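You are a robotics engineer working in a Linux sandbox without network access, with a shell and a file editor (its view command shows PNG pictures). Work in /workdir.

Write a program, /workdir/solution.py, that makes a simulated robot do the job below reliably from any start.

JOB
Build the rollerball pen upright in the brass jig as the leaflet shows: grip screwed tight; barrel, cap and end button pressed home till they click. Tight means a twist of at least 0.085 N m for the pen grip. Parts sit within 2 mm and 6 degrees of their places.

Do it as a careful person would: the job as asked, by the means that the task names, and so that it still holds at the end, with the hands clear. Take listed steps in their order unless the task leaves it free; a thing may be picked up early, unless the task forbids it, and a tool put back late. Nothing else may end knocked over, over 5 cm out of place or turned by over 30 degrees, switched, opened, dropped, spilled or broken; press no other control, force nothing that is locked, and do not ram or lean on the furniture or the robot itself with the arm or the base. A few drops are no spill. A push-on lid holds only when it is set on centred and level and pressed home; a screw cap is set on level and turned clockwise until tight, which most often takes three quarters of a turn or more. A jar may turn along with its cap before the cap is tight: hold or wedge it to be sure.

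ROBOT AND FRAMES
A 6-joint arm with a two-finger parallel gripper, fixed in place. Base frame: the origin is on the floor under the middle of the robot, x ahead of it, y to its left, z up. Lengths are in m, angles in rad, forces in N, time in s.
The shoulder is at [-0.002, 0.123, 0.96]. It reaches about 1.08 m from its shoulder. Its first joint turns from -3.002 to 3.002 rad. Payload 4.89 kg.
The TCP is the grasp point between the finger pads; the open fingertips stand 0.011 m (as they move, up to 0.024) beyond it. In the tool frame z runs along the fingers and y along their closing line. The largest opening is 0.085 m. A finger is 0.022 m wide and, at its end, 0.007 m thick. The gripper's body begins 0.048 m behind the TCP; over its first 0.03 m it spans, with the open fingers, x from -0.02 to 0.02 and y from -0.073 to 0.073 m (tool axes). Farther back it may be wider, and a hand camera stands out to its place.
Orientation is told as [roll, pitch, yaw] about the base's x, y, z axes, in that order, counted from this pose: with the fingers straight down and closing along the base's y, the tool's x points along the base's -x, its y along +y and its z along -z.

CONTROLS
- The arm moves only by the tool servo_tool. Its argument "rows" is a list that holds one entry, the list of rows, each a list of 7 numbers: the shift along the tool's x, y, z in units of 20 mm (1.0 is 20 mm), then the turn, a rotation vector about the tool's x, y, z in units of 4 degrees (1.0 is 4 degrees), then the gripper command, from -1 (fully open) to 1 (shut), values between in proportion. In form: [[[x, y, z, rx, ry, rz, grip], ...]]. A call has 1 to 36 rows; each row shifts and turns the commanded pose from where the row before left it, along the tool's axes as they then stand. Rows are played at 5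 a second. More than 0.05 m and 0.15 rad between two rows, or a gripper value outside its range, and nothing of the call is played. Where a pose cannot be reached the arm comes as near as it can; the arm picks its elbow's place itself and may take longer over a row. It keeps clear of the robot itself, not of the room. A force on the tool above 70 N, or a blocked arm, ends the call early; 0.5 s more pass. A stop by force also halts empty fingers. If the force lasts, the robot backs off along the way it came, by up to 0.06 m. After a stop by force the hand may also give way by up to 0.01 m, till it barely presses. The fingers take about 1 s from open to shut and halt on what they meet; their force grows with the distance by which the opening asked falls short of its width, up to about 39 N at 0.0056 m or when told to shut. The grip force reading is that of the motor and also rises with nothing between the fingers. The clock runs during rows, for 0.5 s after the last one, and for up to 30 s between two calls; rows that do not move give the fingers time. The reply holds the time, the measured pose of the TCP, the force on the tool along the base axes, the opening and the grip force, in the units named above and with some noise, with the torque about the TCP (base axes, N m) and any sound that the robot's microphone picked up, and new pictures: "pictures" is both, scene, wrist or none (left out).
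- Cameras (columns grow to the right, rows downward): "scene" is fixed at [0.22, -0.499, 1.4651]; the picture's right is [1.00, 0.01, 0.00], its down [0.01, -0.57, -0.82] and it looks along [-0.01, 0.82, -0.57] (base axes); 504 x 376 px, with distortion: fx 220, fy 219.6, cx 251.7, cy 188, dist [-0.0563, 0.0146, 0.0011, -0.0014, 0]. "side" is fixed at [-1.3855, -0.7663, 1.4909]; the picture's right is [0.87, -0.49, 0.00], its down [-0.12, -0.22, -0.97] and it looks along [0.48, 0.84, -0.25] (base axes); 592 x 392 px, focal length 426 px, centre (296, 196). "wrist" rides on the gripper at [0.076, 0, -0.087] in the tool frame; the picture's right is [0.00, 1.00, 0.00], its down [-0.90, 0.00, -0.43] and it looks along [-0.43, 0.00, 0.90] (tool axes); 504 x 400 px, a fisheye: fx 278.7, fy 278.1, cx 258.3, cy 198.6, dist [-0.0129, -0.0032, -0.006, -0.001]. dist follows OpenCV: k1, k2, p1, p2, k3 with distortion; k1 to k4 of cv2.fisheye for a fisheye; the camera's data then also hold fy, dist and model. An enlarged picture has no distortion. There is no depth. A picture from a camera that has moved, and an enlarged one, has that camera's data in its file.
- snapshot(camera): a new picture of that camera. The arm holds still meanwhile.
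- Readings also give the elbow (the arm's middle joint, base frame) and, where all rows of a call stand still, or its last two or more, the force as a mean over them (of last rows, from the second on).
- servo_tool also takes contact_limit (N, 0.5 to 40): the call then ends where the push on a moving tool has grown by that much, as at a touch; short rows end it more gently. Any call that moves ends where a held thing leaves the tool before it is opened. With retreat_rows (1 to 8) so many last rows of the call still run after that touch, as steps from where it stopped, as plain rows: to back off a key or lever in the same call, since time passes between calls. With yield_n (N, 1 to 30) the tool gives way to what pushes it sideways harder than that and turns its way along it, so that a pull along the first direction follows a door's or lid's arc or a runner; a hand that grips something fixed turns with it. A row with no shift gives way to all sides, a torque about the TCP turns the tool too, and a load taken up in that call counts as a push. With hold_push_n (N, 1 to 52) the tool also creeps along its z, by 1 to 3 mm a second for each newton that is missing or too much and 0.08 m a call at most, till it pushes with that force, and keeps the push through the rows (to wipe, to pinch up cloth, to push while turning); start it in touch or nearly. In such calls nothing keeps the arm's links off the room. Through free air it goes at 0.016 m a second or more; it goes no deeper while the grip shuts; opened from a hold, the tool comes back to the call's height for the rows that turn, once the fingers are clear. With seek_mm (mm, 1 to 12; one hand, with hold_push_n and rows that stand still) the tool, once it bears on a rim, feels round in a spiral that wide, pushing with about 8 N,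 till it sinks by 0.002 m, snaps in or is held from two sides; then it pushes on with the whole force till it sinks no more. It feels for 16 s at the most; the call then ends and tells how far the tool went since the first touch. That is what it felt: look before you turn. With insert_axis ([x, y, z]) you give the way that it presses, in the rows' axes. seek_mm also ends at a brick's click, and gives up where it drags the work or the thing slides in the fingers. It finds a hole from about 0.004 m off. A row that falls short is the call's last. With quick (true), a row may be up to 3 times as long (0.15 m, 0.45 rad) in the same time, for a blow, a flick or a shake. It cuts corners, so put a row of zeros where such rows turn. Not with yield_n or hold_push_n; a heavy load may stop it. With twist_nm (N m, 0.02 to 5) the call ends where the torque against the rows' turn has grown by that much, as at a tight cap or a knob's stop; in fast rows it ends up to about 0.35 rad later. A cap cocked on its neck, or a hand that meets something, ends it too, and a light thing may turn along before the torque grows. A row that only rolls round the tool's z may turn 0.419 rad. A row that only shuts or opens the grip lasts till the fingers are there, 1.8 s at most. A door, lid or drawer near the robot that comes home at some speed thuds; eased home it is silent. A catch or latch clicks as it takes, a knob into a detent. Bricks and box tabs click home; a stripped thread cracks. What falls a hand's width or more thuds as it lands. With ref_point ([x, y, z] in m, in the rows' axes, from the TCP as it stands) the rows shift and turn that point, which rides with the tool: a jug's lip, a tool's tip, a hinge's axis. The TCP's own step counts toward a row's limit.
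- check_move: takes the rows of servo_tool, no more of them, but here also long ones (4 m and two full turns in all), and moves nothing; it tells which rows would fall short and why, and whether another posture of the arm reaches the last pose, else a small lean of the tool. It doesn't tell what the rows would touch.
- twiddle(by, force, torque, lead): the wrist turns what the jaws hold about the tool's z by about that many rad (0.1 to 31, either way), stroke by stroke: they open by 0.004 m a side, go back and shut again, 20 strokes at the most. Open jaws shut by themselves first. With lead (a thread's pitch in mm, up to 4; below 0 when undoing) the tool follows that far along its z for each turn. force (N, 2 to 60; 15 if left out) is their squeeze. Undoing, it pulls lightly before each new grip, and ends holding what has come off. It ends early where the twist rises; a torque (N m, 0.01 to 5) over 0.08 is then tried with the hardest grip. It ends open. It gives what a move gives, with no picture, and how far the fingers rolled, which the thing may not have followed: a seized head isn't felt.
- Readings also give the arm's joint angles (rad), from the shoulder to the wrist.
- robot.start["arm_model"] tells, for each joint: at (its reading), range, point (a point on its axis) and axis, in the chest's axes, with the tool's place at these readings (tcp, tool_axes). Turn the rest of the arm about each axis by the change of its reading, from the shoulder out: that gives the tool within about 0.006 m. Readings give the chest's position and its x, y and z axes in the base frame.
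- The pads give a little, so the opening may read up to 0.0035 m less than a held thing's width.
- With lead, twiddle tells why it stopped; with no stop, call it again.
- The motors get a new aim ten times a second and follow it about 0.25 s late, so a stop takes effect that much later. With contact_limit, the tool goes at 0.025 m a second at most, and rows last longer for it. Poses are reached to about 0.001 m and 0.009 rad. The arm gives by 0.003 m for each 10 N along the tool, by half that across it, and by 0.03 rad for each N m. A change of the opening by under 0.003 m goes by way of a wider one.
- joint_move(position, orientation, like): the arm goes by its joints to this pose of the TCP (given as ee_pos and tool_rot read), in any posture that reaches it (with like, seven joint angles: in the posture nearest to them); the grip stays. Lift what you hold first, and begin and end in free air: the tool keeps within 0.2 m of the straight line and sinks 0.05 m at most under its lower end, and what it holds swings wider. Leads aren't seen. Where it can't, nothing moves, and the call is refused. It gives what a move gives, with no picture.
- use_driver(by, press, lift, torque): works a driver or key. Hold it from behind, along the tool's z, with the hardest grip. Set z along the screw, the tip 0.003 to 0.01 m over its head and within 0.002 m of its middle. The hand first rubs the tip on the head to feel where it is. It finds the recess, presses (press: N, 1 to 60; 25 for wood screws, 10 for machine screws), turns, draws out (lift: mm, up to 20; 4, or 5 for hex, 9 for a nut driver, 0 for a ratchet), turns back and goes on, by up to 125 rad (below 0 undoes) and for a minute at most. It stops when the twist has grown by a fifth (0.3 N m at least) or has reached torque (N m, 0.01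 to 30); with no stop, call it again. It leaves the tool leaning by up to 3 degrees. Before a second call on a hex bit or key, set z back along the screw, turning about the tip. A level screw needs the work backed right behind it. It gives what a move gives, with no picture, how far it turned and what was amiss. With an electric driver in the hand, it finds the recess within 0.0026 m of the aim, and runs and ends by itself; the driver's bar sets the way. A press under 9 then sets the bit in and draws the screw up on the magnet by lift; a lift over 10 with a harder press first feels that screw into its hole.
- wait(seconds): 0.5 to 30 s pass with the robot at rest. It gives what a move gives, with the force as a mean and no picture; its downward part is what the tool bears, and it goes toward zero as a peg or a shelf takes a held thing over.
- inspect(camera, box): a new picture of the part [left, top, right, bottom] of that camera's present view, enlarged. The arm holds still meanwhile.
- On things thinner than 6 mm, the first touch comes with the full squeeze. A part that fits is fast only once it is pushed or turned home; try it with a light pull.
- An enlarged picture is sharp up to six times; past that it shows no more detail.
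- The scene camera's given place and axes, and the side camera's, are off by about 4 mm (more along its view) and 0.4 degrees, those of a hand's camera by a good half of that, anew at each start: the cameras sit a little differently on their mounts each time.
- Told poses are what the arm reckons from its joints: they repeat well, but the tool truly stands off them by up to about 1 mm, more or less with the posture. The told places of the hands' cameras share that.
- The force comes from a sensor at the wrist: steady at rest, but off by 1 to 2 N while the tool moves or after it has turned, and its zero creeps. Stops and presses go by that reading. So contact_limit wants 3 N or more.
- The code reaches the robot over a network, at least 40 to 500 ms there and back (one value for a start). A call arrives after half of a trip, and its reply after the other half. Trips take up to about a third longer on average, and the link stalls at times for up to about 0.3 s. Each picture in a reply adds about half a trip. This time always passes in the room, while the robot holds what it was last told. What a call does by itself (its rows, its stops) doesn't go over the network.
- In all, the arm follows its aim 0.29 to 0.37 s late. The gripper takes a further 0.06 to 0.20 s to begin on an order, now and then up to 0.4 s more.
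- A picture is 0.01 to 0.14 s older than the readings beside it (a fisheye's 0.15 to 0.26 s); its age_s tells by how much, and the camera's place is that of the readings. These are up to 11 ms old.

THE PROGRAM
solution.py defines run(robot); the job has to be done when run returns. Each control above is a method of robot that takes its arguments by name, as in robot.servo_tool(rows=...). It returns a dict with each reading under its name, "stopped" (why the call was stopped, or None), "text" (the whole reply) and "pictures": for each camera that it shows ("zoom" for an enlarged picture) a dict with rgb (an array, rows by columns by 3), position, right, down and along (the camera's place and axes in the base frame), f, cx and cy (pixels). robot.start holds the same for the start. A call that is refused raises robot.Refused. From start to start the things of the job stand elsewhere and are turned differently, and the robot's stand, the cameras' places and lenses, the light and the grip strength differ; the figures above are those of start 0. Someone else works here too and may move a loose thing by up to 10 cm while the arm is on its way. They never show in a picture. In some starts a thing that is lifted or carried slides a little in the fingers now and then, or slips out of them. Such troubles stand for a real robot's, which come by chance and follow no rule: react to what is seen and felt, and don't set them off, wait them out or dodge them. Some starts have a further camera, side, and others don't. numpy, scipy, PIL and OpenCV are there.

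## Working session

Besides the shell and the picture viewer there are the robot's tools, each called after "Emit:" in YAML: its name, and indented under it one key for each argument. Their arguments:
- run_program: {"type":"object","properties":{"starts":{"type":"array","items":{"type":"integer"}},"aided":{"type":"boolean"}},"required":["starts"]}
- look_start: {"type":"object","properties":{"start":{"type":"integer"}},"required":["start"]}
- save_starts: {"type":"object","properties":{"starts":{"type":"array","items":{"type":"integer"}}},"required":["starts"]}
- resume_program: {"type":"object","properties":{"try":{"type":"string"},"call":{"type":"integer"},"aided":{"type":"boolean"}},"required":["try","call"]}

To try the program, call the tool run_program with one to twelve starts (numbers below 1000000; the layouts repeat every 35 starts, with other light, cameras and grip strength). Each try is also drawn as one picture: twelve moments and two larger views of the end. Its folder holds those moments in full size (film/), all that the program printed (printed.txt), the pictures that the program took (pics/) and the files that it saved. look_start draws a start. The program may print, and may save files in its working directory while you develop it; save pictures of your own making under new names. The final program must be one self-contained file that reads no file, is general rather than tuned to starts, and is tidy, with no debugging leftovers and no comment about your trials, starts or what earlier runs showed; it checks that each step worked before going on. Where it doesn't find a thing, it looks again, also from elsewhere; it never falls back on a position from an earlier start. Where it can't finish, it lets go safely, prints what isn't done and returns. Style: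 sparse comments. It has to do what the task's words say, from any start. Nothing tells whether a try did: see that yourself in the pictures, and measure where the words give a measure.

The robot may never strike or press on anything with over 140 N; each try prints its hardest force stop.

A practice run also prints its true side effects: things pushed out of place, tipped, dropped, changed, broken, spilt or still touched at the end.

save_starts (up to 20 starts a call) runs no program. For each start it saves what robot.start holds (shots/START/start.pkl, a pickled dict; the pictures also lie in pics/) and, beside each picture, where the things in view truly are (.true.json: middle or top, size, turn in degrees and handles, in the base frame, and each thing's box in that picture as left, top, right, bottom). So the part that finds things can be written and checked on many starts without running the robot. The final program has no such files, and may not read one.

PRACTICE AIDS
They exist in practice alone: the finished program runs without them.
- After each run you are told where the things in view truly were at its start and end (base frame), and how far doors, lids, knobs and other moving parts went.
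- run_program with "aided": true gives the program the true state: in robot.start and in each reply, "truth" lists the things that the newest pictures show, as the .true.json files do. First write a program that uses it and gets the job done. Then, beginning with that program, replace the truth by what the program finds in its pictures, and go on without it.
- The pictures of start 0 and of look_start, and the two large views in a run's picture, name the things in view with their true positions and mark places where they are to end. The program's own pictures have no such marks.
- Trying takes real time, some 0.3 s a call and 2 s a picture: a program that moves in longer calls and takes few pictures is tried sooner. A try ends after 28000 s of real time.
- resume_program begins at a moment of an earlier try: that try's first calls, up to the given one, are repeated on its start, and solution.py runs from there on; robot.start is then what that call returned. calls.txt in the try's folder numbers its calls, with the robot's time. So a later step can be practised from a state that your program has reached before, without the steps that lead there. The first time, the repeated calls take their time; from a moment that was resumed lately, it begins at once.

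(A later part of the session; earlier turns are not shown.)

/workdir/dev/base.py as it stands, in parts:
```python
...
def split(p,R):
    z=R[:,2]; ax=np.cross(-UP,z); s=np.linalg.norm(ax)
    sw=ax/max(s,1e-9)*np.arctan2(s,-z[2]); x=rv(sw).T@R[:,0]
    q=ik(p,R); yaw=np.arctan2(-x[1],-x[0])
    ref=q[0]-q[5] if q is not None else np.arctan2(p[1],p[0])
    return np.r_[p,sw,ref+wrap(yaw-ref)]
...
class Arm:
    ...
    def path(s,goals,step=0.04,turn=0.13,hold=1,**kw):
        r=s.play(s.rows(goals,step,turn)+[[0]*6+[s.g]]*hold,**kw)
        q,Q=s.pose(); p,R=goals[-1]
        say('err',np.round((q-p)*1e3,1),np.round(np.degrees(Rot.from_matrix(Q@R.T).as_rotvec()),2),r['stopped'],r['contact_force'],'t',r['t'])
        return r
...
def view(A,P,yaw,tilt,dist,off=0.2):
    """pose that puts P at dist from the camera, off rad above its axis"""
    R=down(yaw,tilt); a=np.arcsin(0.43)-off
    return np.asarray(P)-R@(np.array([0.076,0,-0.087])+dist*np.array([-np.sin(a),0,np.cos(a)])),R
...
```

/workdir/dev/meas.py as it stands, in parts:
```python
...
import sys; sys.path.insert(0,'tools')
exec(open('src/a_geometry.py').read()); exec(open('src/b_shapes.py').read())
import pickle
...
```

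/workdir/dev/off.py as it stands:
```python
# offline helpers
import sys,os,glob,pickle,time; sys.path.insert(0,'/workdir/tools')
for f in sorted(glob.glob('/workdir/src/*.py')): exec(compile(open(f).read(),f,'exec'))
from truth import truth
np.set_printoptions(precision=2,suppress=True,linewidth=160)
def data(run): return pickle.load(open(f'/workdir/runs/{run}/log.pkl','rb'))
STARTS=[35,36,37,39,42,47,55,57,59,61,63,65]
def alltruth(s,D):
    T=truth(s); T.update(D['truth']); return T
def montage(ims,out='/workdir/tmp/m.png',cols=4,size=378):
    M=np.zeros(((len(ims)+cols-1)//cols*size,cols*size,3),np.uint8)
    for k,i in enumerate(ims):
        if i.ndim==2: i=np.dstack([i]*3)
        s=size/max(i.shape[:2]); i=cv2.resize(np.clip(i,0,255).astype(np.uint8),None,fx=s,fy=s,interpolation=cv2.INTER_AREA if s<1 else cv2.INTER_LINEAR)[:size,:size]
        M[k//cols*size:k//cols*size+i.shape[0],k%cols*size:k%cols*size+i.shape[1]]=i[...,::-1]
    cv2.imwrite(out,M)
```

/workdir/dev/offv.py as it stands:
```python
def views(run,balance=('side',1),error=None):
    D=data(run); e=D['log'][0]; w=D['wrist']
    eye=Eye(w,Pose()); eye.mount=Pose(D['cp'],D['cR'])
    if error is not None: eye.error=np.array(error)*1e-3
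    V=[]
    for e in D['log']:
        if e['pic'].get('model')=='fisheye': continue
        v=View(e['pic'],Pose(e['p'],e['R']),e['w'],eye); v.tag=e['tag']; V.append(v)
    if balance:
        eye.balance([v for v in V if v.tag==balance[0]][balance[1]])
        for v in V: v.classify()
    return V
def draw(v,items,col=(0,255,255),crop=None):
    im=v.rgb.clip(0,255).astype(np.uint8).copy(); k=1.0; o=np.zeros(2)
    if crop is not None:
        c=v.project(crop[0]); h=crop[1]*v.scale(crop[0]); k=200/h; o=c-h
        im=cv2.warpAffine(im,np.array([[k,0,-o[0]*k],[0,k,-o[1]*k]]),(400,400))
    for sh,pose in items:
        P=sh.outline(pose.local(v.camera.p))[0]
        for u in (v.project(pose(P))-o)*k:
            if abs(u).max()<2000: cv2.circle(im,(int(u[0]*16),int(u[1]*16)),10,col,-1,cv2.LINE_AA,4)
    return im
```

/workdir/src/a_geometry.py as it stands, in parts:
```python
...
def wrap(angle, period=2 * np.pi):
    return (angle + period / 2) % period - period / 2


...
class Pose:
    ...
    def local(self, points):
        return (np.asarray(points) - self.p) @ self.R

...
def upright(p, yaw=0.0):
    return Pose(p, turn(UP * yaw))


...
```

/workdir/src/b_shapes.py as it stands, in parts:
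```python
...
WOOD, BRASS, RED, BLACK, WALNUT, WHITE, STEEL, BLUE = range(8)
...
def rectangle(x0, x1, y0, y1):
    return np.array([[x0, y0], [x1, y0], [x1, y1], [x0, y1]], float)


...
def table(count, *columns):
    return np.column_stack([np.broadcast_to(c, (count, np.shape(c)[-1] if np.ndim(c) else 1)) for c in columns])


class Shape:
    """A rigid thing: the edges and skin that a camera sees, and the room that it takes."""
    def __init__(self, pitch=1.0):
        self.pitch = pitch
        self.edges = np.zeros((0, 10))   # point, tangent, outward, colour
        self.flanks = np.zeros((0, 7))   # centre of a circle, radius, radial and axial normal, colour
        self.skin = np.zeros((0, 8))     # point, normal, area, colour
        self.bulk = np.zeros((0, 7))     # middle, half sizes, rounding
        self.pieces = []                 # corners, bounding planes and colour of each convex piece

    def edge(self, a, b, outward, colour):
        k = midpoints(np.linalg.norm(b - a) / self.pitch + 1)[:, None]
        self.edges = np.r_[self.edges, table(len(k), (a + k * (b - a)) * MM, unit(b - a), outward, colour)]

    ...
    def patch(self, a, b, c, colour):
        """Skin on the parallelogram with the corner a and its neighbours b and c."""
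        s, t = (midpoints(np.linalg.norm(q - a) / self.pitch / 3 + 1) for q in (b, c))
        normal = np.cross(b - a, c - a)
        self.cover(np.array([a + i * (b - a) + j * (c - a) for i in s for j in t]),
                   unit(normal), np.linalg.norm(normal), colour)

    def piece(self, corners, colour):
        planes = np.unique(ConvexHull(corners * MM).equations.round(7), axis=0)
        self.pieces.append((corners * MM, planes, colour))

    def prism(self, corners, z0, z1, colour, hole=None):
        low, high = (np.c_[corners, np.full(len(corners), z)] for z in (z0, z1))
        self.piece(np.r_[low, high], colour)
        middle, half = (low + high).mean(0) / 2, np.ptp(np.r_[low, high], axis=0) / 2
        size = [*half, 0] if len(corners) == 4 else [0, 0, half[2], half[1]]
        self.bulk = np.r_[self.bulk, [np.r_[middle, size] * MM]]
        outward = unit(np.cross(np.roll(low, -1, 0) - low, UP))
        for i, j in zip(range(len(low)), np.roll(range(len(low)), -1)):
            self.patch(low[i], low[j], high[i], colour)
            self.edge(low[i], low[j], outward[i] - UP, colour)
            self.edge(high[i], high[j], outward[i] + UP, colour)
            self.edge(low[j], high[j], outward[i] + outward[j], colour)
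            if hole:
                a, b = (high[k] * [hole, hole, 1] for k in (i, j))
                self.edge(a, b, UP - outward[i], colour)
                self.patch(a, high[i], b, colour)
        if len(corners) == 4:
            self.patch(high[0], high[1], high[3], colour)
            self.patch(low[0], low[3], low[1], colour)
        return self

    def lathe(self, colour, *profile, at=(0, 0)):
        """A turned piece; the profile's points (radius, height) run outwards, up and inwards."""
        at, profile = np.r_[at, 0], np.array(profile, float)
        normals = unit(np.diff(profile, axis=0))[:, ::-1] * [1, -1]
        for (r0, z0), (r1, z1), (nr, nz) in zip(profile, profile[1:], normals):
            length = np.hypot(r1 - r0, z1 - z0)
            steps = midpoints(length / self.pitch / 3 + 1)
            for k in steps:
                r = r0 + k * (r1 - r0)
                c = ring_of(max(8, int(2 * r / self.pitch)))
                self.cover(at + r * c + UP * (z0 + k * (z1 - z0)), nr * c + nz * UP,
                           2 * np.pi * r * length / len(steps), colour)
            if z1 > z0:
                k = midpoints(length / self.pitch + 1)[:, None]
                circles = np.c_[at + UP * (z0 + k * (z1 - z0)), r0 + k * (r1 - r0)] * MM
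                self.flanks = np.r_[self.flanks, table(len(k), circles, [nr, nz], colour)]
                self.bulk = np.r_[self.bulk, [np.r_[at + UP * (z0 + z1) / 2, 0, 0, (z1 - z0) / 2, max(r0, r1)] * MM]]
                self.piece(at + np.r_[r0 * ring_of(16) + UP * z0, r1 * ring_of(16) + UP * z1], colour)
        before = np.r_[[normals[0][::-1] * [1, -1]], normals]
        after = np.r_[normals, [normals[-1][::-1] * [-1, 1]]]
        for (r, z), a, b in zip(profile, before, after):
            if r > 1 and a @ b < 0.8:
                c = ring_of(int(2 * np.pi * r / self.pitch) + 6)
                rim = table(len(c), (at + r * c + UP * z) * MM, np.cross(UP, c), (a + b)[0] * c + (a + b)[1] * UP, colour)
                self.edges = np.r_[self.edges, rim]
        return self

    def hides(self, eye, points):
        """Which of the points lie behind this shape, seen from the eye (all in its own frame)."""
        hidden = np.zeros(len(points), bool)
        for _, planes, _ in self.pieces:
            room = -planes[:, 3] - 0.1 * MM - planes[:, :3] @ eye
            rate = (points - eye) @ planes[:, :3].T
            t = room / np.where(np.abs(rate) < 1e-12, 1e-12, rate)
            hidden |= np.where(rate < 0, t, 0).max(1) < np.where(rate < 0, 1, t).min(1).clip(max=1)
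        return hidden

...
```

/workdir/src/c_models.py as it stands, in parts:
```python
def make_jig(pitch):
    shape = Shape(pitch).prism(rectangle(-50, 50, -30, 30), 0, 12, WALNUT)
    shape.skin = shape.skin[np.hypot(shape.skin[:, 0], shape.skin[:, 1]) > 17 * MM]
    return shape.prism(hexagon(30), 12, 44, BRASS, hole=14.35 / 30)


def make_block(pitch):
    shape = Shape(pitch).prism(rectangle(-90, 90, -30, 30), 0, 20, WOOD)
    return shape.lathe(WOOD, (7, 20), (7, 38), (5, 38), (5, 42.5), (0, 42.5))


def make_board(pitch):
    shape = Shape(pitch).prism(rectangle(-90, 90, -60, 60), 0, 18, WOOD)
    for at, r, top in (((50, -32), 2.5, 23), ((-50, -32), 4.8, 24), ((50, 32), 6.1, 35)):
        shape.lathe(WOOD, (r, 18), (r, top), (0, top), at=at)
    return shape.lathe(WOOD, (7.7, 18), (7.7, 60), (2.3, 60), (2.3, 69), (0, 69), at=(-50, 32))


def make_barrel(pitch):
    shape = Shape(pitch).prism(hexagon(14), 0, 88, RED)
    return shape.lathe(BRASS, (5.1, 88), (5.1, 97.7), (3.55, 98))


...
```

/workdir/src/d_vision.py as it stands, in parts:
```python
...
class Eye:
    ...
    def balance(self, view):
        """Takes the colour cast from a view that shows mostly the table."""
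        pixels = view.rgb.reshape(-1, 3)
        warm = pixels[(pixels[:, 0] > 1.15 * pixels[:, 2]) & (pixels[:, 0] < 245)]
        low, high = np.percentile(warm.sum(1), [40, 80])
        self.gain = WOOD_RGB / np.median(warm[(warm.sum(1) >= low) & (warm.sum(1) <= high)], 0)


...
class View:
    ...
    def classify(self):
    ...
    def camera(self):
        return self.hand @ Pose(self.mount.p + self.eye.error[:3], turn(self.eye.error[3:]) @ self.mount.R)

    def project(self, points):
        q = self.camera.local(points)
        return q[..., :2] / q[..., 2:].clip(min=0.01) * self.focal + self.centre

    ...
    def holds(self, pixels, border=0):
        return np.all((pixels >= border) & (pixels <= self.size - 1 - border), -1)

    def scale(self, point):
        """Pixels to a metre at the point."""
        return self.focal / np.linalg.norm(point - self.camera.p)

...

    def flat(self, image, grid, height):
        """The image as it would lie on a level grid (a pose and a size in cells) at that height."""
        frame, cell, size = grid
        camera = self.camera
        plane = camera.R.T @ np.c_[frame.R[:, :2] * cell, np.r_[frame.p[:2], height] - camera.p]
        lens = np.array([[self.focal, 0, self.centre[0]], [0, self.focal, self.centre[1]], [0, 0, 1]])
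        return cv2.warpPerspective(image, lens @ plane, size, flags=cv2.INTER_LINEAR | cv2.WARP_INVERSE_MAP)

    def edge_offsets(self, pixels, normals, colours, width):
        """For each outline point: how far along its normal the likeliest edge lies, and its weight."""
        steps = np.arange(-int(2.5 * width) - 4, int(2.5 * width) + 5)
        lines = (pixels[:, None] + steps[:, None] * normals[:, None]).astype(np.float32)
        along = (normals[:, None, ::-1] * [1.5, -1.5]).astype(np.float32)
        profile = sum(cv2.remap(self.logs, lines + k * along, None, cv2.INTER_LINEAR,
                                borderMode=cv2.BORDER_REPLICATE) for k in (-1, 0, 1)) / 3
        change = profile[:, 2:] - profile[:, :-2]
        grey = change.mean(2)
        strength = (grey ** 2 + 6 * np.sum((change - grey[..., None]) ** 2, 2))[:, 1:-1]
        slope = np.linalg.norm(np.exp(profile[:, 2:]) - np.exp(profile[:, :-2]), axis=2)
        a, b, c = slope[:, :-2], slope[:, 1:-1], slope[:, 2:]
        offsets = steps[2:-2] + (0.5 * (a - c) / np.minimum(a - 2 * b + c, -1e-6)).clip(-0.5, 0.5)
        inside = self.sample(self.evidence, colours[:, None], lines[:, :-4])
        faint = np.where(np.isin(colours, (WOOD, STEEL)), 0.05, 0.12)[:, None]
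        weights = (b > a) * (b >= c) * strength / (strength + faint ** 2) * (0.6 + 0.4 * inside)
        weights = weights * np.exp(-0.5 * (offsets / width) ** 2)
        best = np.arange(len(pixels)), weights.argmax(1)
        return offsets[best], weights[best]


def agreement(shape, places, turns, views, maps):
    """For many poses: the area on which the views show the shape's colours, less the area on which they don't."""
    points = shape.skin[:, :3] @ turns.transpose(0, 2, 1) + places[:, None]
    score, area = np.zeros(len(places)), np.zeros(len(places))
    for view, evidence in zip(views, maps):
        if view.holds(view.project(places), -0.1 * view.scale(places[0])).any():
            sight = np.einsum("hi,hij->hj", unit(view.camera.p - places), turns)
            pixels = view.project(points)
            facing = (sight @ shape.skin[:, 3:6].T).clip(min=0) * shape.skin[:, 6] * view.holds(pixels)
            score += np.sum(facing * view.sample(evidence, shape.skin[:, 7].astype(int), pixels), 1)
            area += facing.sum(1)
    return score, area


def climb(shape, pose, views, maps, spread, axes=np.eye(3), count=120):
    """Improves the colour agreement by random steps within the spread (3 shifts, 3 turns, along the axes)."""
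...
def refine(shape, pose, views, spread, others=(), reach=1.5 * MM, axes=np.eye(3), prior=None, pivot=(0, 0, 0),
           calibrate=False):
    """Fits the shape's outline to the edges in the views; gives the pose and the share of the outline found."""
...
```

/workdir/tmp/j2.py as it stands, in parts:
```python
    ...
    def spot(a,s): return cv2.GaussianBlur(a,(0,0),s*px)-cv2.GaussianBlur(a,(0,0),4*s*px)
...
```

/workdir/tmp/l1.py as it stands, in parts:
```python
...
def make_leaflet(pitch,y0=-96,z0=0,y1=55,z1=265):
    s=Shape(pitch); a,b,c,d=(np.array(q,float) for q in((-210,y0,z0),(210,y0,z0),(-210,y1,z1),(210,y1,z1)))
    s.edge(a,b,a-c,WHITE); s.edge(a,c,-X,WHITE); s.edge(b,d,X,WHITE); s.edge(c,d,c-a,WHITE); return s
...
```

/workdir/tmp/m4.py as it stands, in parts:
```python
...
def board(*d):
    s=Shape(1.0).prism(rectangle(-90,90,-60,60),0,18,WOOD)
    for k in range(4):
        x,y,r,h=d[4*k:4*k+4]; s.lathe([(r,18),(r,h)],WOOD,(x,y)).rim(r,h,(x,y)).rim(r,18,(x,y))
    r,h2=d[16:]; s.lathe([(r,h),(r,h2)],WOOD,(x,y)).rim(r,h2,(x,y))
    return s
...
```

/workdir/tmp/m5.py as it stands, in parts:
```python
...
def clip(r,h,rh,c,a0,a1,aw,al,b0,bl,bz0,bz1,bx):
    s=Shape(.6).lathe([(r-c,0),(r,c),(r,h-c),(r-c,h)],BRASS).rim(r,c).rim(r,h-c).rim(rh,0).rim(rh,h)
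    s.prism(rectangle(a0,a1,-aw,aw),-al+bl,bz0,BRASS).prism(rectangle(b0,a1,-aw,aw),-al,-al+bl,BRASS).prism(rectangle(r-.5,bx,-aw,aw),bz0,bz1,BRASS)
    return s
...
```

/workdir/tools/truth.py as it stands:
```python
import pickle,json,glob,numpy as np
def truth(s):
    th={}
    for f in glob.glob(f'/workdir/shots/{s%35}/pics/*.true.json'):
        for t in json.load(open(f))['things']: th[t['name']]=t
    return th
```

View /workdir/tmp/m.png

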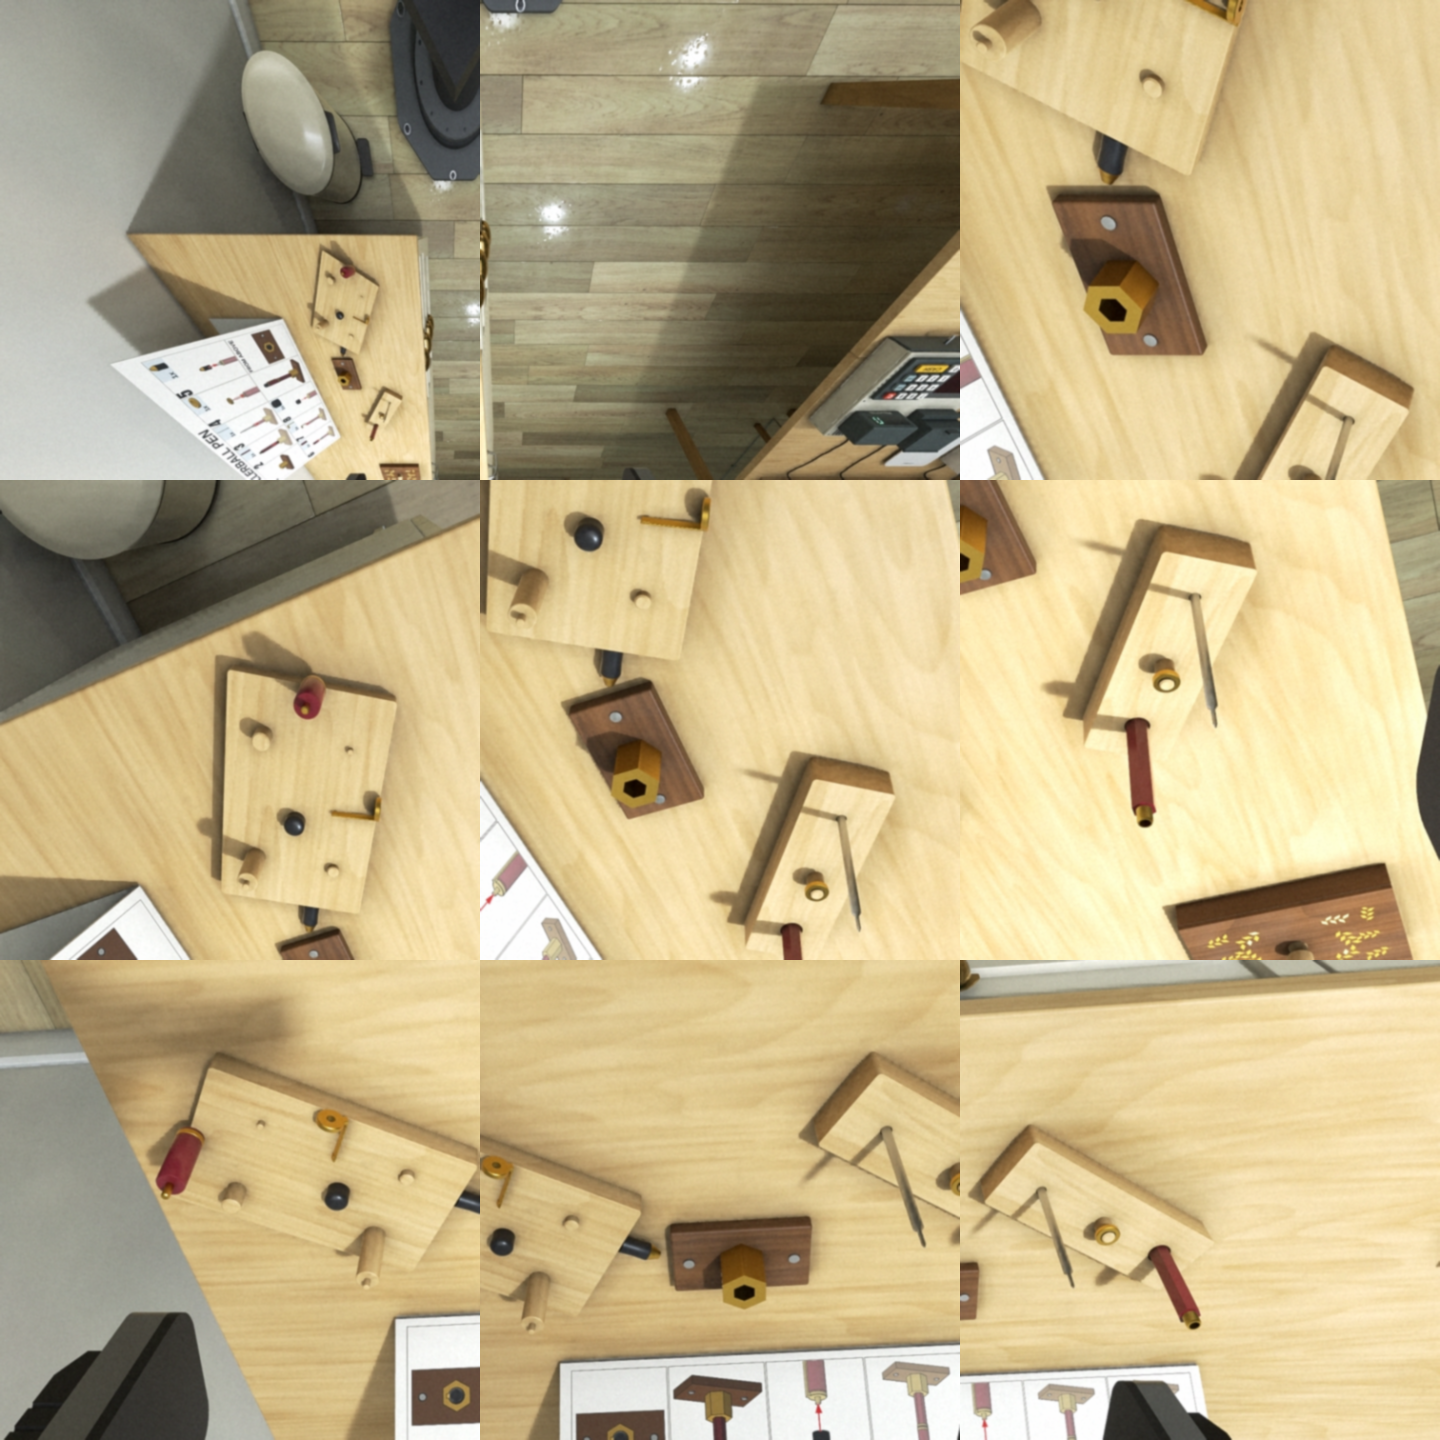

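View /workdir/start0/pics/000_side.png

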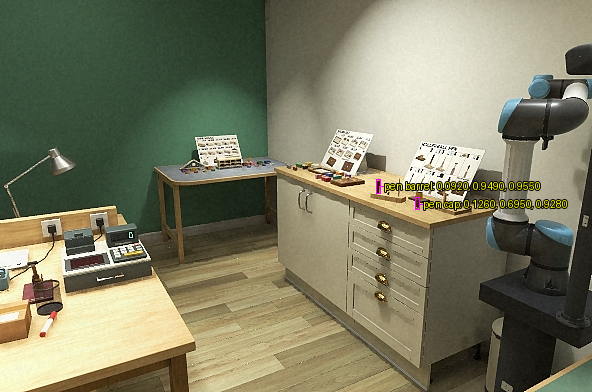

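```bash
cd /workdir; cat > tmp/s2.py <<'E'
exec(open('dev/off.py').read()); exec(open('dev/offv.py').read())
J=pickle.load(open('tmp/jigs.pkl','rb'))
for s in STARTS:
    T=alltruth(s,data(f'022_start{s}')); j=Pose(*J[s])
    if j.local([0.06,0,0])[0]>0: j=j@upright((0,0,0),np.pi)
    f=lambda n:('%s %d,%d'%(n.split()[-1][:4],*(j.local(T[n]['centre'])[:2]*1e3))+(' y%d'%np.degrees(wrap(np.radians(T[n]['yaw'])-j.yaw)) if n in('leaflet','peg board','trim ring') else '')) if n in T else '-'
    print(s,'base',(j.local([0.06,0,0])[:2]*1e3).round(),*[f(n) for n in('leaflet','peg board','trim ring','pen barrel','pen grip','pen cap','pocket clip','end button')],sep=' | ')
print(set(n for s in range(35) for n in truth(s)))
T=alltruth(65,data('022_start65'))
for n,t in T.items():
    if 'pen ' not in n: print(n,t['centre'],t['size'])
E
python tmp/s2.py
```

```text
35 | base | [-797.  182.] | - | boar -189,-2 y-179 | ring 96,126 y-158 | barr 152,148 | grip 29,-15 | cap -101,114 | clip -191,-30 | butt -209,-93
36 | base | [-653.  296.] | leaf -24,-221 y-173 | boar -189,37 y-176 | ring 200,95 y144 | barr 248,60 | grip -65,-20 | cap -241,151 | clip -279,68 | butt -26,-39
37 | base | [-706.  296.] | - | boar -194,10 y175 | ring 194,85 y171 | barr 252,76 | grip -67,-1 | cap -139,96 | clip -101,19 | butt -128,-53
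39 | base | [-605.  198.] | leaf -16,-226 y178 | boar -191,0 y176 | ring 209,-12 y-175 | barr 269,-7 | grip -34,76 | cap 21,-70 | clip -119,-42 | butt 10,97
42 | base | [-161. -680.] | - | boar 179,-53 y1 | ring -163,-129 y-23 | barr -217,-106 | grip -80,81 | cap 24,-103 | clip 224,-101 | butt -10,-30
47 | base | [-652.  200.] | - | boar -171,-7 y-168 | ring 124,52 y157 | barr 179,29 | grip 41,146 | cap -170,36 | clip -173,-19 | butt -286,5
55 | base | [-604.  342.] | - | boar -186,114 y-174 | ring 180,85 y-177 | barr 240,88 | grip -107,-67 | cap -53,133 | clip -187,99 | butt -115,197
57 | base | [-200. -824.] | leaf 189,-73 y-78 | boar -32,-220 y-84 | ring -207,34 y-88 | barr -209,94 | grip -87,-125 | cap 20,42 | clip 50,-176 | butt -98,-34
59 | base | [-704.  297.] | - | boar -166,78 y161 | ring 113,104 y177 | barr 173,102 | grip -166,33 | cap -173,175 | clip -154,105 | butt -139,128
61 | base | [-608.  186.] | - | boar -182,0 y179 | ring 167,44 y146 | barr 217,11 | grip -11,-84 | cap -282,-87 | clip -155,-2 | butt -225,105
63 | base | [ -168. -1163.] | leaf 274,-518 y-88 | boar -23,-612 y-71 | ring 53,-293 y-55 | barr 19,-244 | grip 36,-466 | cap -40,-448 | clip -1,-639 | butt -58,-616
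65 | base | [-653.  296.] | - | boar -173,49 y150 | ring 138,84 y146 | barr 188,51 | grip -71,11 | cap -249,94 | clip -160,91 | butt -163,41
{'trim ring', 'pen cap', 'end button', 'peg board', 'top drawer', 'ink refill', 'pocket clip', 'pen parts block', 'leaflet', 'pen grip', 'pen barrel'}
ink refill [0.711, 0.397, 0.967] [0.006, 0.006, 0.123]
trim ring [0.77, 0.408, 0.94] [0.018, 0.018, 0.004]
pocket clip [0.553, 0.202, 0.925] [0.02, 0.018, 0.038]
end button [0.586, 0.164, 0.925] [0.016, 0.016, 0.014]
peg board [0.573, 0.163, 0.934] [0.18, 0.12, 0.069]
```

```bash
cd /workdir; cp -r src tmp/src_old; python - <<'E'
import re
s=open('src/b_shapes.py').read()
s=s.replace("        self.bulk = np.zeros((0, 7))     # middle, half sizes, rounding\n","")
s=s.replace("""        middle, half = (low + high).mean(0) / 2, np.ptp(np.r_[low, high], axis=0) / 2
        size = [*half, 0] if len(corners) == 4 else [0, 0, half[2], half[1]]
        self.bulk = np.r_[self.bulk, [np.r_[middle, size] * MM]]
""","")
s=s.replace("                self.bulk = np.r_[self.bulk, [np.r_[at + UP * (z0 + z1) / 2, 0, 0, (z1 - z0) / 2, max(r0, r1)] * MM]]\n","")
s=s.replace("""    def hides(self, eye, points):""","""    def add(self, other, height):
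        for name in ("edges", "flanks", "skin"):
            rows = getattr(other, name).copy()
            rows[:, 2] += height
            setattr(self, name, np.r_[getattr(self, name), rows])
        for corners, _, colour in other.pieces:
            self.piece((corners + UP * height) / MM, colour)
        return self

    def skirt(self, *strips):
        \"\"\"Bare table around the thing, as strips (x0, x1, y0, y1).\"\"\"
        for strip in strips:
            a, b, _, c = np.c_[rectangle(*strip), np.zeros(4)]
            self.patch(a, b, c, WOOD)
        return self

    @property
    def corners(self):
        return np.concatenate([piece[0] for piece in self.pieces])

    def hides(self, eye, points):""")
open('src/b_shapes.py','w').write(s)
s=open('src/c_models.py').read()
s=s.replace("""def make_barrel(pitch):""","""def make_leaflet(pitch):
    shape = Shape(pitch)
    a, b, c, d = (np.array([x, y, z], float) for y, z in ((-96, 0), (55, 265)) for x in (-210, 210))
    shape.patch(a, b, c, WHITE)
    for start, end, outward in ((a, b, a - c), (c, d, c - a), (a, c, -X), (b, d, X)):
        shape.edge(start, end, outward, WHITE)
    slope = np.linspace(a, c, 15)[:, 1:]
    for front, back in zip(slope, slope[1:]):
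        shape.piece(np.array([(x, *q) for x in (-210, 210) for q in (front, back, (96, front[1]))]), WHITE)
    return shape


def make_wall():
    \"\"\"The room behind the leaflet's stand.\"\"\"
    shape = Shape()
    shape.piece(np.array(list(itertools.product((-1500, 1500), (130, 900), (0, 2000)))), WHITE)
    return shape


def make_barrel(pitch):""")
open('src/c_models.py','w').write(s)
s=open('src/d_vision.py').read()
a=s.index("    def flat(self"); b=s.index("    def edge_offsets")
s=s[:a]+'''    def flat(self, image, points):
        """The image at a raster of points, and which of them it shows."""
        pixels = self.project(points).astype(np.float32)
        return cv2.remap(image, pixels, None, cv2.INTER_LINEAR, borderMode=cv2.BORDER_REPLICATE), self.holds(pixels, 3)

'''+s[b:]
s=s.replace("""        if view.holds(view.project(places), -0.1 * view.scale(places[0])).any():
""","""        if view.holds(view.project(places), -np.abs(shape.skin[:, :3]).max() * view.scale(places[0])).any():
""")
open('src/d_vision.py','w').write(s)
E
python - <<'E'
import sys; sys.path.insert(0,'/workdir/tools')
from truth import truth
for s in (1,2,22,12,20,24,26): 
    T=truth(s); print(s,[(n,t['tilt'],t['foot_top_z']) for n,t in T.items() if n in('pocket clip','end button','pen cap')])
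print([ (s,truth(s)['pen parts block']) for s in range(35) if 'pen parts block' in truth(s)][:2])
E
```

```text
1 [('pocket clip', 36, [0.888, 0.934]), ('pen cap', 0, [0.9, 0.957])]
2 [('pocket clip', 46, [0.894, 0.934]), ('pen cap', 0, [0.9, 0.957])]
22 [('pocket clip', 87, [0.894, 0.92]), ('pen cap', 0, [0.9, 0.957]), ('end button', 0, [0.9, 0.914])]
12 [('pen cap', 0, [0.918, 0.975]), ('end button', 180, [0.9, 0.914])]
20 [('pen cap', 0, [0.9, 0.957]), ('end button', 90, [0.898, 0.918])]
24 [('pocket clip', 87, [0.912, 0.938]), ('pen cap', 90, [0.896, 0.921]), ('end button', 0, [0.918, 0.932])]
26 [('pocket clip', 87, [0.912, 0.938]), ('pen cap', 90, [0.896, 0.921]), ('end button', 0, [0.9, 0.914])]
[(7, {'name': 'pen parts block', 'centre': [0.61, 0.008, 0.922], 'size': [0.18, 0.06, 0.044], 'yaw': -113.0, 'tilt': 0, 'foot_top_z': [0.9, 0.944], 'box': [219, 161, 258, 182]}), (26, {'name': 'pen parts block', 'centre': [0.718, 0.435, 0.922], 'size': [0.18, 0.06, 0.044], 'yaw': -170.0, 'tilt': 0, 'foot_top_z': [0.9, 0.944], 'box': [279, 175, 310, 210]})]
```

```bash
cd /workdir; cat >> src/c_models.py <<'E'


def attitudes(tilts, yaws, rolls=(0,)):
    """Rotations for all combinations of these angles (degrees)."""
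    angles = list(itertools.product(np.arange(yaws) * 360 / yaws, tilts, rolls))
    return Rotation.from_euler("ZYZ", angles, degrees=True).as_matrix()


class Part:
    """A part of the pen. Heights on the part count from its foot, heights on the pen from the table."""

    def __init__(self, name, make, colour, mark, rests, width, zone, mouth, seat, slots=(), period=0.0):
        self.name, self.shape, self.rough = name, make(0.6), make(1.2)
        self.colour, self.mark = colour, UP * mark * MM        # its most telling colour, and where it is
        self.rests = rests                                     # the ways in which it can lie or stand
        self.width, self.zone = width * MM, np.array(zone) * MM    # where it is gripped
        self.mouth, self.seat = mouth * MM, seat * MM          # where its foot enters, and where it ends
        self.slots = np.array(slots) * MM                      # its places on the parts block
        self.period = period                                   # of its flats; 0 if it is round
        self.length = self.shape.corners[:, 2].max()
        self.middle = UP * self.length / 2


STANDING, HEADLONG, LYING = attitudes([0], 1), attitudes([180], 1), attitudes([90], 36)
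HOLES = [(-60, 0, 6), (60, 0, 6)]
BARREL = Part("barrel", make_barrel, RED, 44, [attitudes([0], 1, range(0, 60, 10)), attitudes([90], 72)],
              14.0, (50, 88), 44, 12, HOLES, np.pi / 3)
REFILL = Part("refill", make_refill, BLUE, 3, [STANDING, attitudes([90], 180)], 6.0, (96, 108), 110, 16, HOLES)
RING = Part("trim ring", make_ring, BRASS, 2, [STANDING], 16.3, (0, 4), 110, 100, [(0, 0, 38)])
GRIP = Part("grip", make_grip, BLACK, 10, [STANDING, LYING], 13.7, (0, 21), 112, 104)
CAP = Part("cap", make_cap, RED, 23, [STANDING, LYING], 17.4, (12, 45), 128, 104)
CLIP = Part("clip", make_clip, BRASS, 2, [attitudes([87], 24, (-67.5, 67.5)), attitudes([180], 24),
                                          attitudes([30, 50, 70], 24, range(0, 360, 45))], 16.3, (0, 4), 161, 150)
BUTTON = Part("end button", make_button, BLACK, 7, [STANDING, HEADLONG, LYING], 15.7, (0, 10.6), 161, 154)
PARTS = (BARREL, REFILL, RING, GRIP, CAP, CLIP, BUTTON)

JIG, BLOCK, BOARD, LEAFLET, WALL = make_jig(1.0), make_block(1.5), make_board(1.5), make_leaflet(5), make_wall()
ROUGH_JIG = make_jig(3).skirt((-65, 65, -45, -33), (-65, 65, 33, 45), (-65, -53, -30, 30), (53, 65, -30, 30))
ROUGH_LEAFLET = make_leaflet(12).skirt((-230, 230, -130, -100), (-270, -215, -100, -40), (215, 270, -100, -40))
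E
cat > src/e_finding.py <<'E'


# ---------------------------------------------------------------- finding things

class Grid:
    """A square raster on the table."""

    def __init__(self, middle, half, cell):
        self.corner, self.cell, self.count = middle[:2] - half, cell, int(2 * half / cell)

    def cells(self, points):
        return ((points[..., :2] - self.corner) / self.cell).round().astype(np.int32)

    def points(self, heights):
        v, u = np.indices((self.count, self.count)) * self.cell
        return np.dstack([self.corner[0] + u, self.corner[1] + v, heights + 0 * u])

    def read(self, image, points):
        u, v = np.moveaxis(self.cells(points).clip(0, self.count - 1), -1, 0)
        return image[v, u]

    def relief(self, things, floor, margin=0.0):
        """The height of the things over each cell, each widened by the margin."""
        heights = np.full((self.count, self.count), floor, np.float32)
        solids = [pose(corners) for shape, pose in things for corners, _, _ in shape.pieces]
        for corners in sorted(solids, key=lambda c: c[:, 2].max()):
            hull, top = cv2.convexHull(self.cells(corners)), corners[:, 2].max()
            cv2.fillConvexPoly(heights, hull, top)
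            cv2.polylines(heights, [hull], True, top, max(1, round(2 * margin / self.cell)))
        return heights


def blur(image, sigma):
    return cv2.GaussianBlur(image, (0, 0), sigma)


def spots_in(image, sigma):
    return blur(image, sigma) - blur(image, 4 * sigma)


def peaks(image, apart, count, least):
    """Rows and columns of the highest local maxima."""
    found = np.argwhere((image == cv2.dilate(image, np.ones((apart, apart)))) & (image > least))
    return [tuple(cell) for cell in sorted(found, key=lambda cell: -image[tuple(cell)])[:count]]


def colour_share(shape, pose, views, maps):
    score, area = agreement(shape, pose.p[None], pose.R[None], views, maps)
    return score[0] / (area[0] + 1e-9)


def best_placing(shape, places, yaws, views):
    """The upright pose, of all these places and yaws, whose colours agree best."""
    places = np.repeat(places, np.shape(yaws)[-1], 0)
    yaws = np.broadcast_to(yaws, (len(places) // np.shape(yaws)[-1], np.shape(yaws)[-1]))
    turns = Rotation.from_rotvec(yaws.reshape(-1, 1) * UP).as_matrix()
    score, area = agreement(shape, places, turns, views, [view.evidence for view in views])
    best = np.argmax(score / (area + 0.2 * area.max() + 1e-9))
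    return Pose(places[best], turns[best])


def jig_hints(view):
    """Rays towards brass on dark walnut, each with its strength."""
    r, g, b = cv2.split(view.logs)
    scale = view.focal / 0.75
    brass = spots_in(g - b - 0.8 * (r - g), 8 * MM * scale)
    walnut, dark = spots_in(r - g - 0.3 * (g - b), 20 * MM * scale), spots_in(-g, 20 * MM * scale)
    hint = np.cbrt(brass.clip(min=0) * walnut.clip(min=0) * dark.clip(min=0))
    return [(hint[cell], view.ray(np.array(cell[::-1]))) for cell in peaks(hint, 31, 4, 0.02)]


def fit_jig(views, ray):
    """Looks for the jig along a ray of the first view; gives its pose and the quality of the fit."""
    origin, maps = views[0].camera.p, [view.evidence for view in views]
    places = origin + ray * np.arange(0.3, 1.3, 0.02)[:, None] - 30 * MM * UP
    pose = best_placing(ROUGH_JIG, places, np.arange(18) * np.pi / 18, views)
    pose, _ = climb(ROUGH_JIG, pose, views, maps, np.array([5 * MM] * 3 + [0, 0, 0.1]))
    pose, support = refine(JIG, pose, views, [0.05] * 3 + [0, 0, 0.2], reach=4 * MM)
    return pose, support * max(0, colour_share(ROUGH_JIG, pose, views, maps))


def fit_leaflet(views, jig):
    """The leaflet's stand faces the jig from a little way off."""
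    angles, ranges = np.meshgrid(np.radians(np.arange(0, 360, 5)), np.arange(0.14, 0.4, 0.02))
    angles, ranges = angles.reshape(-1, 1), ranges.reshape(-1, 1)
    places = jig.p + ranges * np.c_[np.cos(angles), np.sin(angles), 0 * angles]
    pose = best_placing(ROUGH_LEAFLET, places, angles - np.pi / 2 + np.radians(np.arange(-24, 25, 8)), views)
    maps = [view.evidence for view in views]
    pose, _ = climb(ROUGH_LEAFLET, pose, views, maps, np.array([0.02, 0.02, 0, 0, 0, 0.08]))
    pose, support = refine(LEAFLET, pose, views, [0.03, 0.03, 3 * MM, 0, 0, 0.1], reach=0.015)
    return pose, support * max(0, colour_share(ROUGH_LEAFLET, pose, views, maps))


def fit_slab(shape, views, jig, others):
    """Finds a slab of pale wood on the pale table by the edges of its top."""
    grid = Grid(jig.p, 0.45, 2 * MM)
    half_length, half_width, top = shape.pieces[0][0].max(0)
    points = grid.points(jig.p[2] + top)
    total, count = np.zeros((*points.shape[:2], 4), np.float32), np.full(points.shape[:2], 0.01, np.float32)
    for view in views:
        wood, seen = view.flat(view.evidence[WOOD].clip(min=0), points)
        flat = view.flat(blur(view.logs.mean(2), 1.2), points)[0]
        dx, dy = (cv2.Sobel(flat, -1, *order) / 4 for order in ((1, 0), (0, 1)))
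        edges = np.dstack([dx * dx, 2 * dx * dy, dy * dy]) / (dx * dx + dy * dy + 0.06 ** 2)[..., None]
        total += np.dstack([edges, wood]) * seen[..., None]
        count += seen
    total /= count[..., None]
    reach = int(np.hypot(half_length, half_width) / grid.cell) + 2
    v, u = (np.indices((2 * reach + 1,) * 2) - reach) * grid.cell
    yaws, scores = np.radians(np.arange(0, 180, 2.5)), []
    for c, s in zip(np.cos(yaws), np.sin(yaws)):
        x, y = np.abs(c * u + s * v) - half_length, np.abs(c * v - s * u) - half_width
        terms = [(total[..., :3] @ np.float32([c * c, c * s, s * s]), (np.abs(x) < grid.cell) & (y < 0)),
                 (total[..., :3] @ np.float32([s * s, -c * s, c * c]), (np.abs(y) < grid.cell) & (x < 0)),
                 (total[..., 3], (x < 0) & (y < 0))]
        ends, sides, inside = (cv2.filter2D(image, -1, mask / mask.sum()) for image, mask in terms)
        scores.append((ends * sides * inside ** 3).astype(np.float16))
    scores, fits = np.array(scores), []
    for cell in peaks(scores.max(0).astype(np.float32), 15, 3, 0):
        for flip in (0, np.pi):
            pose = upright(points[cell] - UP * top, yaws[scores[(..., *cell)].argmax()] + flip)
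            fits.append(refine(shape, pose, views, [5 * MM, 5 * MM, 0.3 * MM, 0, 0, 0.05], others, 3 * MM))
    return max(fits, key=lambda fit: fit[1], default=(None, 0.0))


def part_hints(part, views, maps, grid, ground):
    """Places on the ground (a relief) where the views show a spot of the part's colour."""
    points = grid.points(ground + min(part.mark[2], part.width / 2))
    total, count = 0.0, 0.5
    for view, evidence in zip(views, maps):
        colour, seen = view.flat(blur(evidence[part.colour].clip(min=0), 1.2), points)
        total, count = total + colour * seen, count + seen
    hint = spots_in(np.float32(total / count), part.width / 4 / grid.cell)
    return [points[cell] for cell in peaks(hint, 11, 5, 0.03)]


def fit_part(part, views, maps, others, spot, floors, rests=None):
    """Tries the part's ways to rest, on floors of these heights, with its mark over the spot."""
    trials = []
    for index, turns in enumerate(rests or part.rests):
        leaning = part is CLIP and index == 2
        lowest = (turns[:, 2] @ part.shape.corners.T).min(1)
        places = np.concatenate([np.c_[spot[:2] - (turns @ part.mark)[:, :2], floor - lowest] for floor in floors])
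        turns = np.tile(turns, (len(floors), 1, 1))
        best = agreement(part.rough, places, turns, views, maps)[0].argmax()
        slide = 3 * MM + (part.length / 6 if abs(turns[best, 2, 2]) < 0.5 else 0)
        spread = np.array([slide, slide, 2 * MM * leaning, 0.2 * leaning, 0.2 * leaning, 0.15])
        pose, score = climb(part.rough, Pose(places[best], turns[best]), views, maps, spread)
        trials.append((score * (0.9 if leaning else 1), pose, spread + [0, 0, 0.5 * MM, 0.02, 0.02, 0]))
    fits, top_score = [(None, 0.0)], max(trial[0] for trial in trials)
    for score, pose, spread in trials:
        if score > 0.7 * top_score:
            pose, support = refine(part.shape, pose, views, spread, others, pivot=part.middle)
            fits.append((pose, support * max(0, colour_share(part.rough, pose, views, maps))))
    return max(fits, key=lambda fit: fit[1])
E
cat > tmp/f1.py <<'E'
exec(open('dev/off.py').read()); exec(open('dev/offv.py').read())
out={}; ims=[]
for s in STARTS:
    t=time.time(); V=views(f'022_start{s}',None); T=alltruth(s,data(f'022_start{s}')); eye=V[0].eye
    H=sorted([(m,r) for v in V[:2] for m,r in jig_hints(v)],key=lambda h:-h[0])
    eye.balance(V[2]); [v.classify() for v in V]
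    jig,q=fit_jig([V[2]],H[0][1]); z0=jig.p[2]
    leaf,ql=fit_leaflet(V[:3],jig); t1=time.time()
    jig,_=refine(JIG,jig,V[2:],[.03,.03,.03,0,0,.1],reach=.012)
    jig,sup=refine(JIG,jig,V[2:],[.03,.03,.03,0,0,.1],reach=.003,calibrate=True)
    l0=leaf; leaf,ql2=refine(LEAFLET,Pose(np.r_[leaf.p[:2],jig.p[2]],leaf.R),V,[.03,.03,.001,0,0,.1],reach=.015)
    t2=time.time(); board,qb=fit_slab(BOARD,V[3:],jig,[(JIG,jig)]); block,qk=fit_slab(BLOCK,V[3:],jig,[(JIG,jig),(BOARD,board)])
    print(s,'jig q%.2f z0 %.0f z %.1f sup %.2f | leaf q %.2f %.2f'%(q,z0*1e3,jig.p[2]*1e3,sup,ql,ql2),(jig.local(leaf.p)[:2]*1e3).round(),((l0.p-leaf.p)[:2]*1e3).round(),
      '| board %.2f'%qb,((board.p-T['peg board']['centre'])[:2]*1e3).round(1),np.degrees(wrap(board.yaw-np.radians(T['peg board']['yaw']))).round(1),'| block %.2f'%qk,((block.p-T['trim ring']['centre'])[:2]*1e3).round(1),'t %.1f %.1f'%(t1-t,time.time()-t2))
    out[s]=dict(error=eye.error,**{n:(p.p,p.R) for n,p in dict(jig=jig,leaf=leaf,board=board,block=block).items()})
pickle.dump(out,open('tmp/fix.pkl','wb'))
E
python tmp/f1.py
```

```text
35 jig q0.41 z0 895 z 895.9 sup 0.65 | leaf q 0.79 0.75 [  40. -205.] [-0.  1.] | board 0.31 [241.9 -53.2] -94.9 | block 0.22 [ 171.1 -282.5] t 1.1 5.9
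36 jig q0.13 z0 497 z 521.5 sup 0.12 | leaf q 0.32 0.06 [-249.  -52.] [ 41. -24.] | board 0.23 [443.3 527. ] 138.6 | block 0.25 [232.9 226. ] t 1.0 4.3
37 jig q0.25 z0 878 z 896.1 sup 0.71 | leaf q 0.69 0.24 [   7. -199.] [ -4. -11.] | board 0.18 [  8.6 -17.3] 94.0 | block 0.20 [-196.7 -321.8] t 1.0 5.9
39 jig q0.36 z0 898 z 903.5 sup 0.59 | leaf q 0.65 0.43 [ -18. -232.] [1. 4.] | board 0.34 [ 3.7 -1.9] -0.2 | block 0.32 [-267.7 -298.4] t 1.0 5.8
42 jig q0.39 z0 896 z 902.8 sup 0.57 | leaf q 0.52 0.20 [  58. -202.] [17. -3.] | board 0.29 [ 2.3 13.1] 0.9 | block 0.29 [ 111.2 -321.5] t 1.0 6.0
47 jig q0.54 z0 888 z 892.1 sup 0.68 | leaf q 0.70 0.55 [   5. -228.] [ 1. -1.] | board 0.31 [ 5.4 -3.8] 1.2 | block 0.30 [-14.7 -12.1] t 1.0 5.8
55 jig q0.53 z0 891 z 898.0 sup 0.74 | leaf q 0.72 0.37 [  95. -206.] [4. 1.] | board 0.45 [-2.2  0.3] -0.1 | block 0.36 [-266.4 -251.9] t 1.0 5.7
57 jig q0.09 z0 724 z 744.9 sup 0.13 | leaf q 0.47 0.20 [  23. -250.] [  7. -12.] | board 0.16 [50.7 -0.5] 5.4 | block 0.27 [51.9 56.6] t 0.9 4.9
59 jig q0.15 z0 832 z 884.4 sup 0.41 | leaf q 0.57 0.16 [  55. -155.] [ 33. -16.] | board 0.18 [159.8 223.6] 13.7 | block 0.17 [-38.1  28. ] t 0.9 5.6
61 jig q0.11 z0 882 z 896.8 sup 0.23 | leaf q 0.59 0.31 [ -88. -236.] [29. -4.] | board 0.29 [7.2 2.4] -1.3 | block 0.25 [ 0.5 -9.6] t 0.9 5.5
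63 jig q0.13 z0 498 z 490.5 sup 0.17 | leaf q 0.53 0.14 [-290.  -42.] [15.  2.] | board 0.23 [217.9   3. ] 88.8 | block 0.22 [  45.  -390.2] t 1.0 4.9
65 jig q0.08 z0 763 z 819.7 sup 0.14 | leaf q 0.43 0.11 [ -42. -269.] [42. 35.] | board 0.21 [236.5 185.6] 172.4 | block 0.22 [-230.1 -304. ] t 1.0 5.4
```

```bash
cd /workdir; cat > tmp/f2.py <<'E'
exec(open('dev/off.py').read()); exec(open('dev/offv.py').read())
ims=[]
for s in (36,57,59,61,63,65):
    V=views(f'022_start{s}',None); eye=V[0].eye
    H=sorted([(m,r) for v in V[:2] for m,r in jig_hints(v)],key=lambda h:-h[0])
    eye.balance(V[2]); [v.classify() for v in V]; print(eye.gain)
    jig,q=fit_jig([V[2]],H[0][1]); c=V[2].camera.p+H[0][1]*.7
    ims.append(draw(V[2],[(JIG,jig)],crop=(c,.09)))
    v=V[2]; v.rgb=np.dstack([v.evidence[WALNUT],v.evidence[BRASS],v.evidence[BLACK]])*127+127; ims.append(draw(v,[],crop=(c,.09)))
montage(ims,cols=4,size=330)
E
python tmp/f2.py
```

```text
[0.98 1.   0.95]
[0.92 0.89 0.95]
[0.99 0.97 0.91]
[1.03 1.02 1.07]
[0.98 0.98 1.03]
[0.89 0.84 0.74]
```

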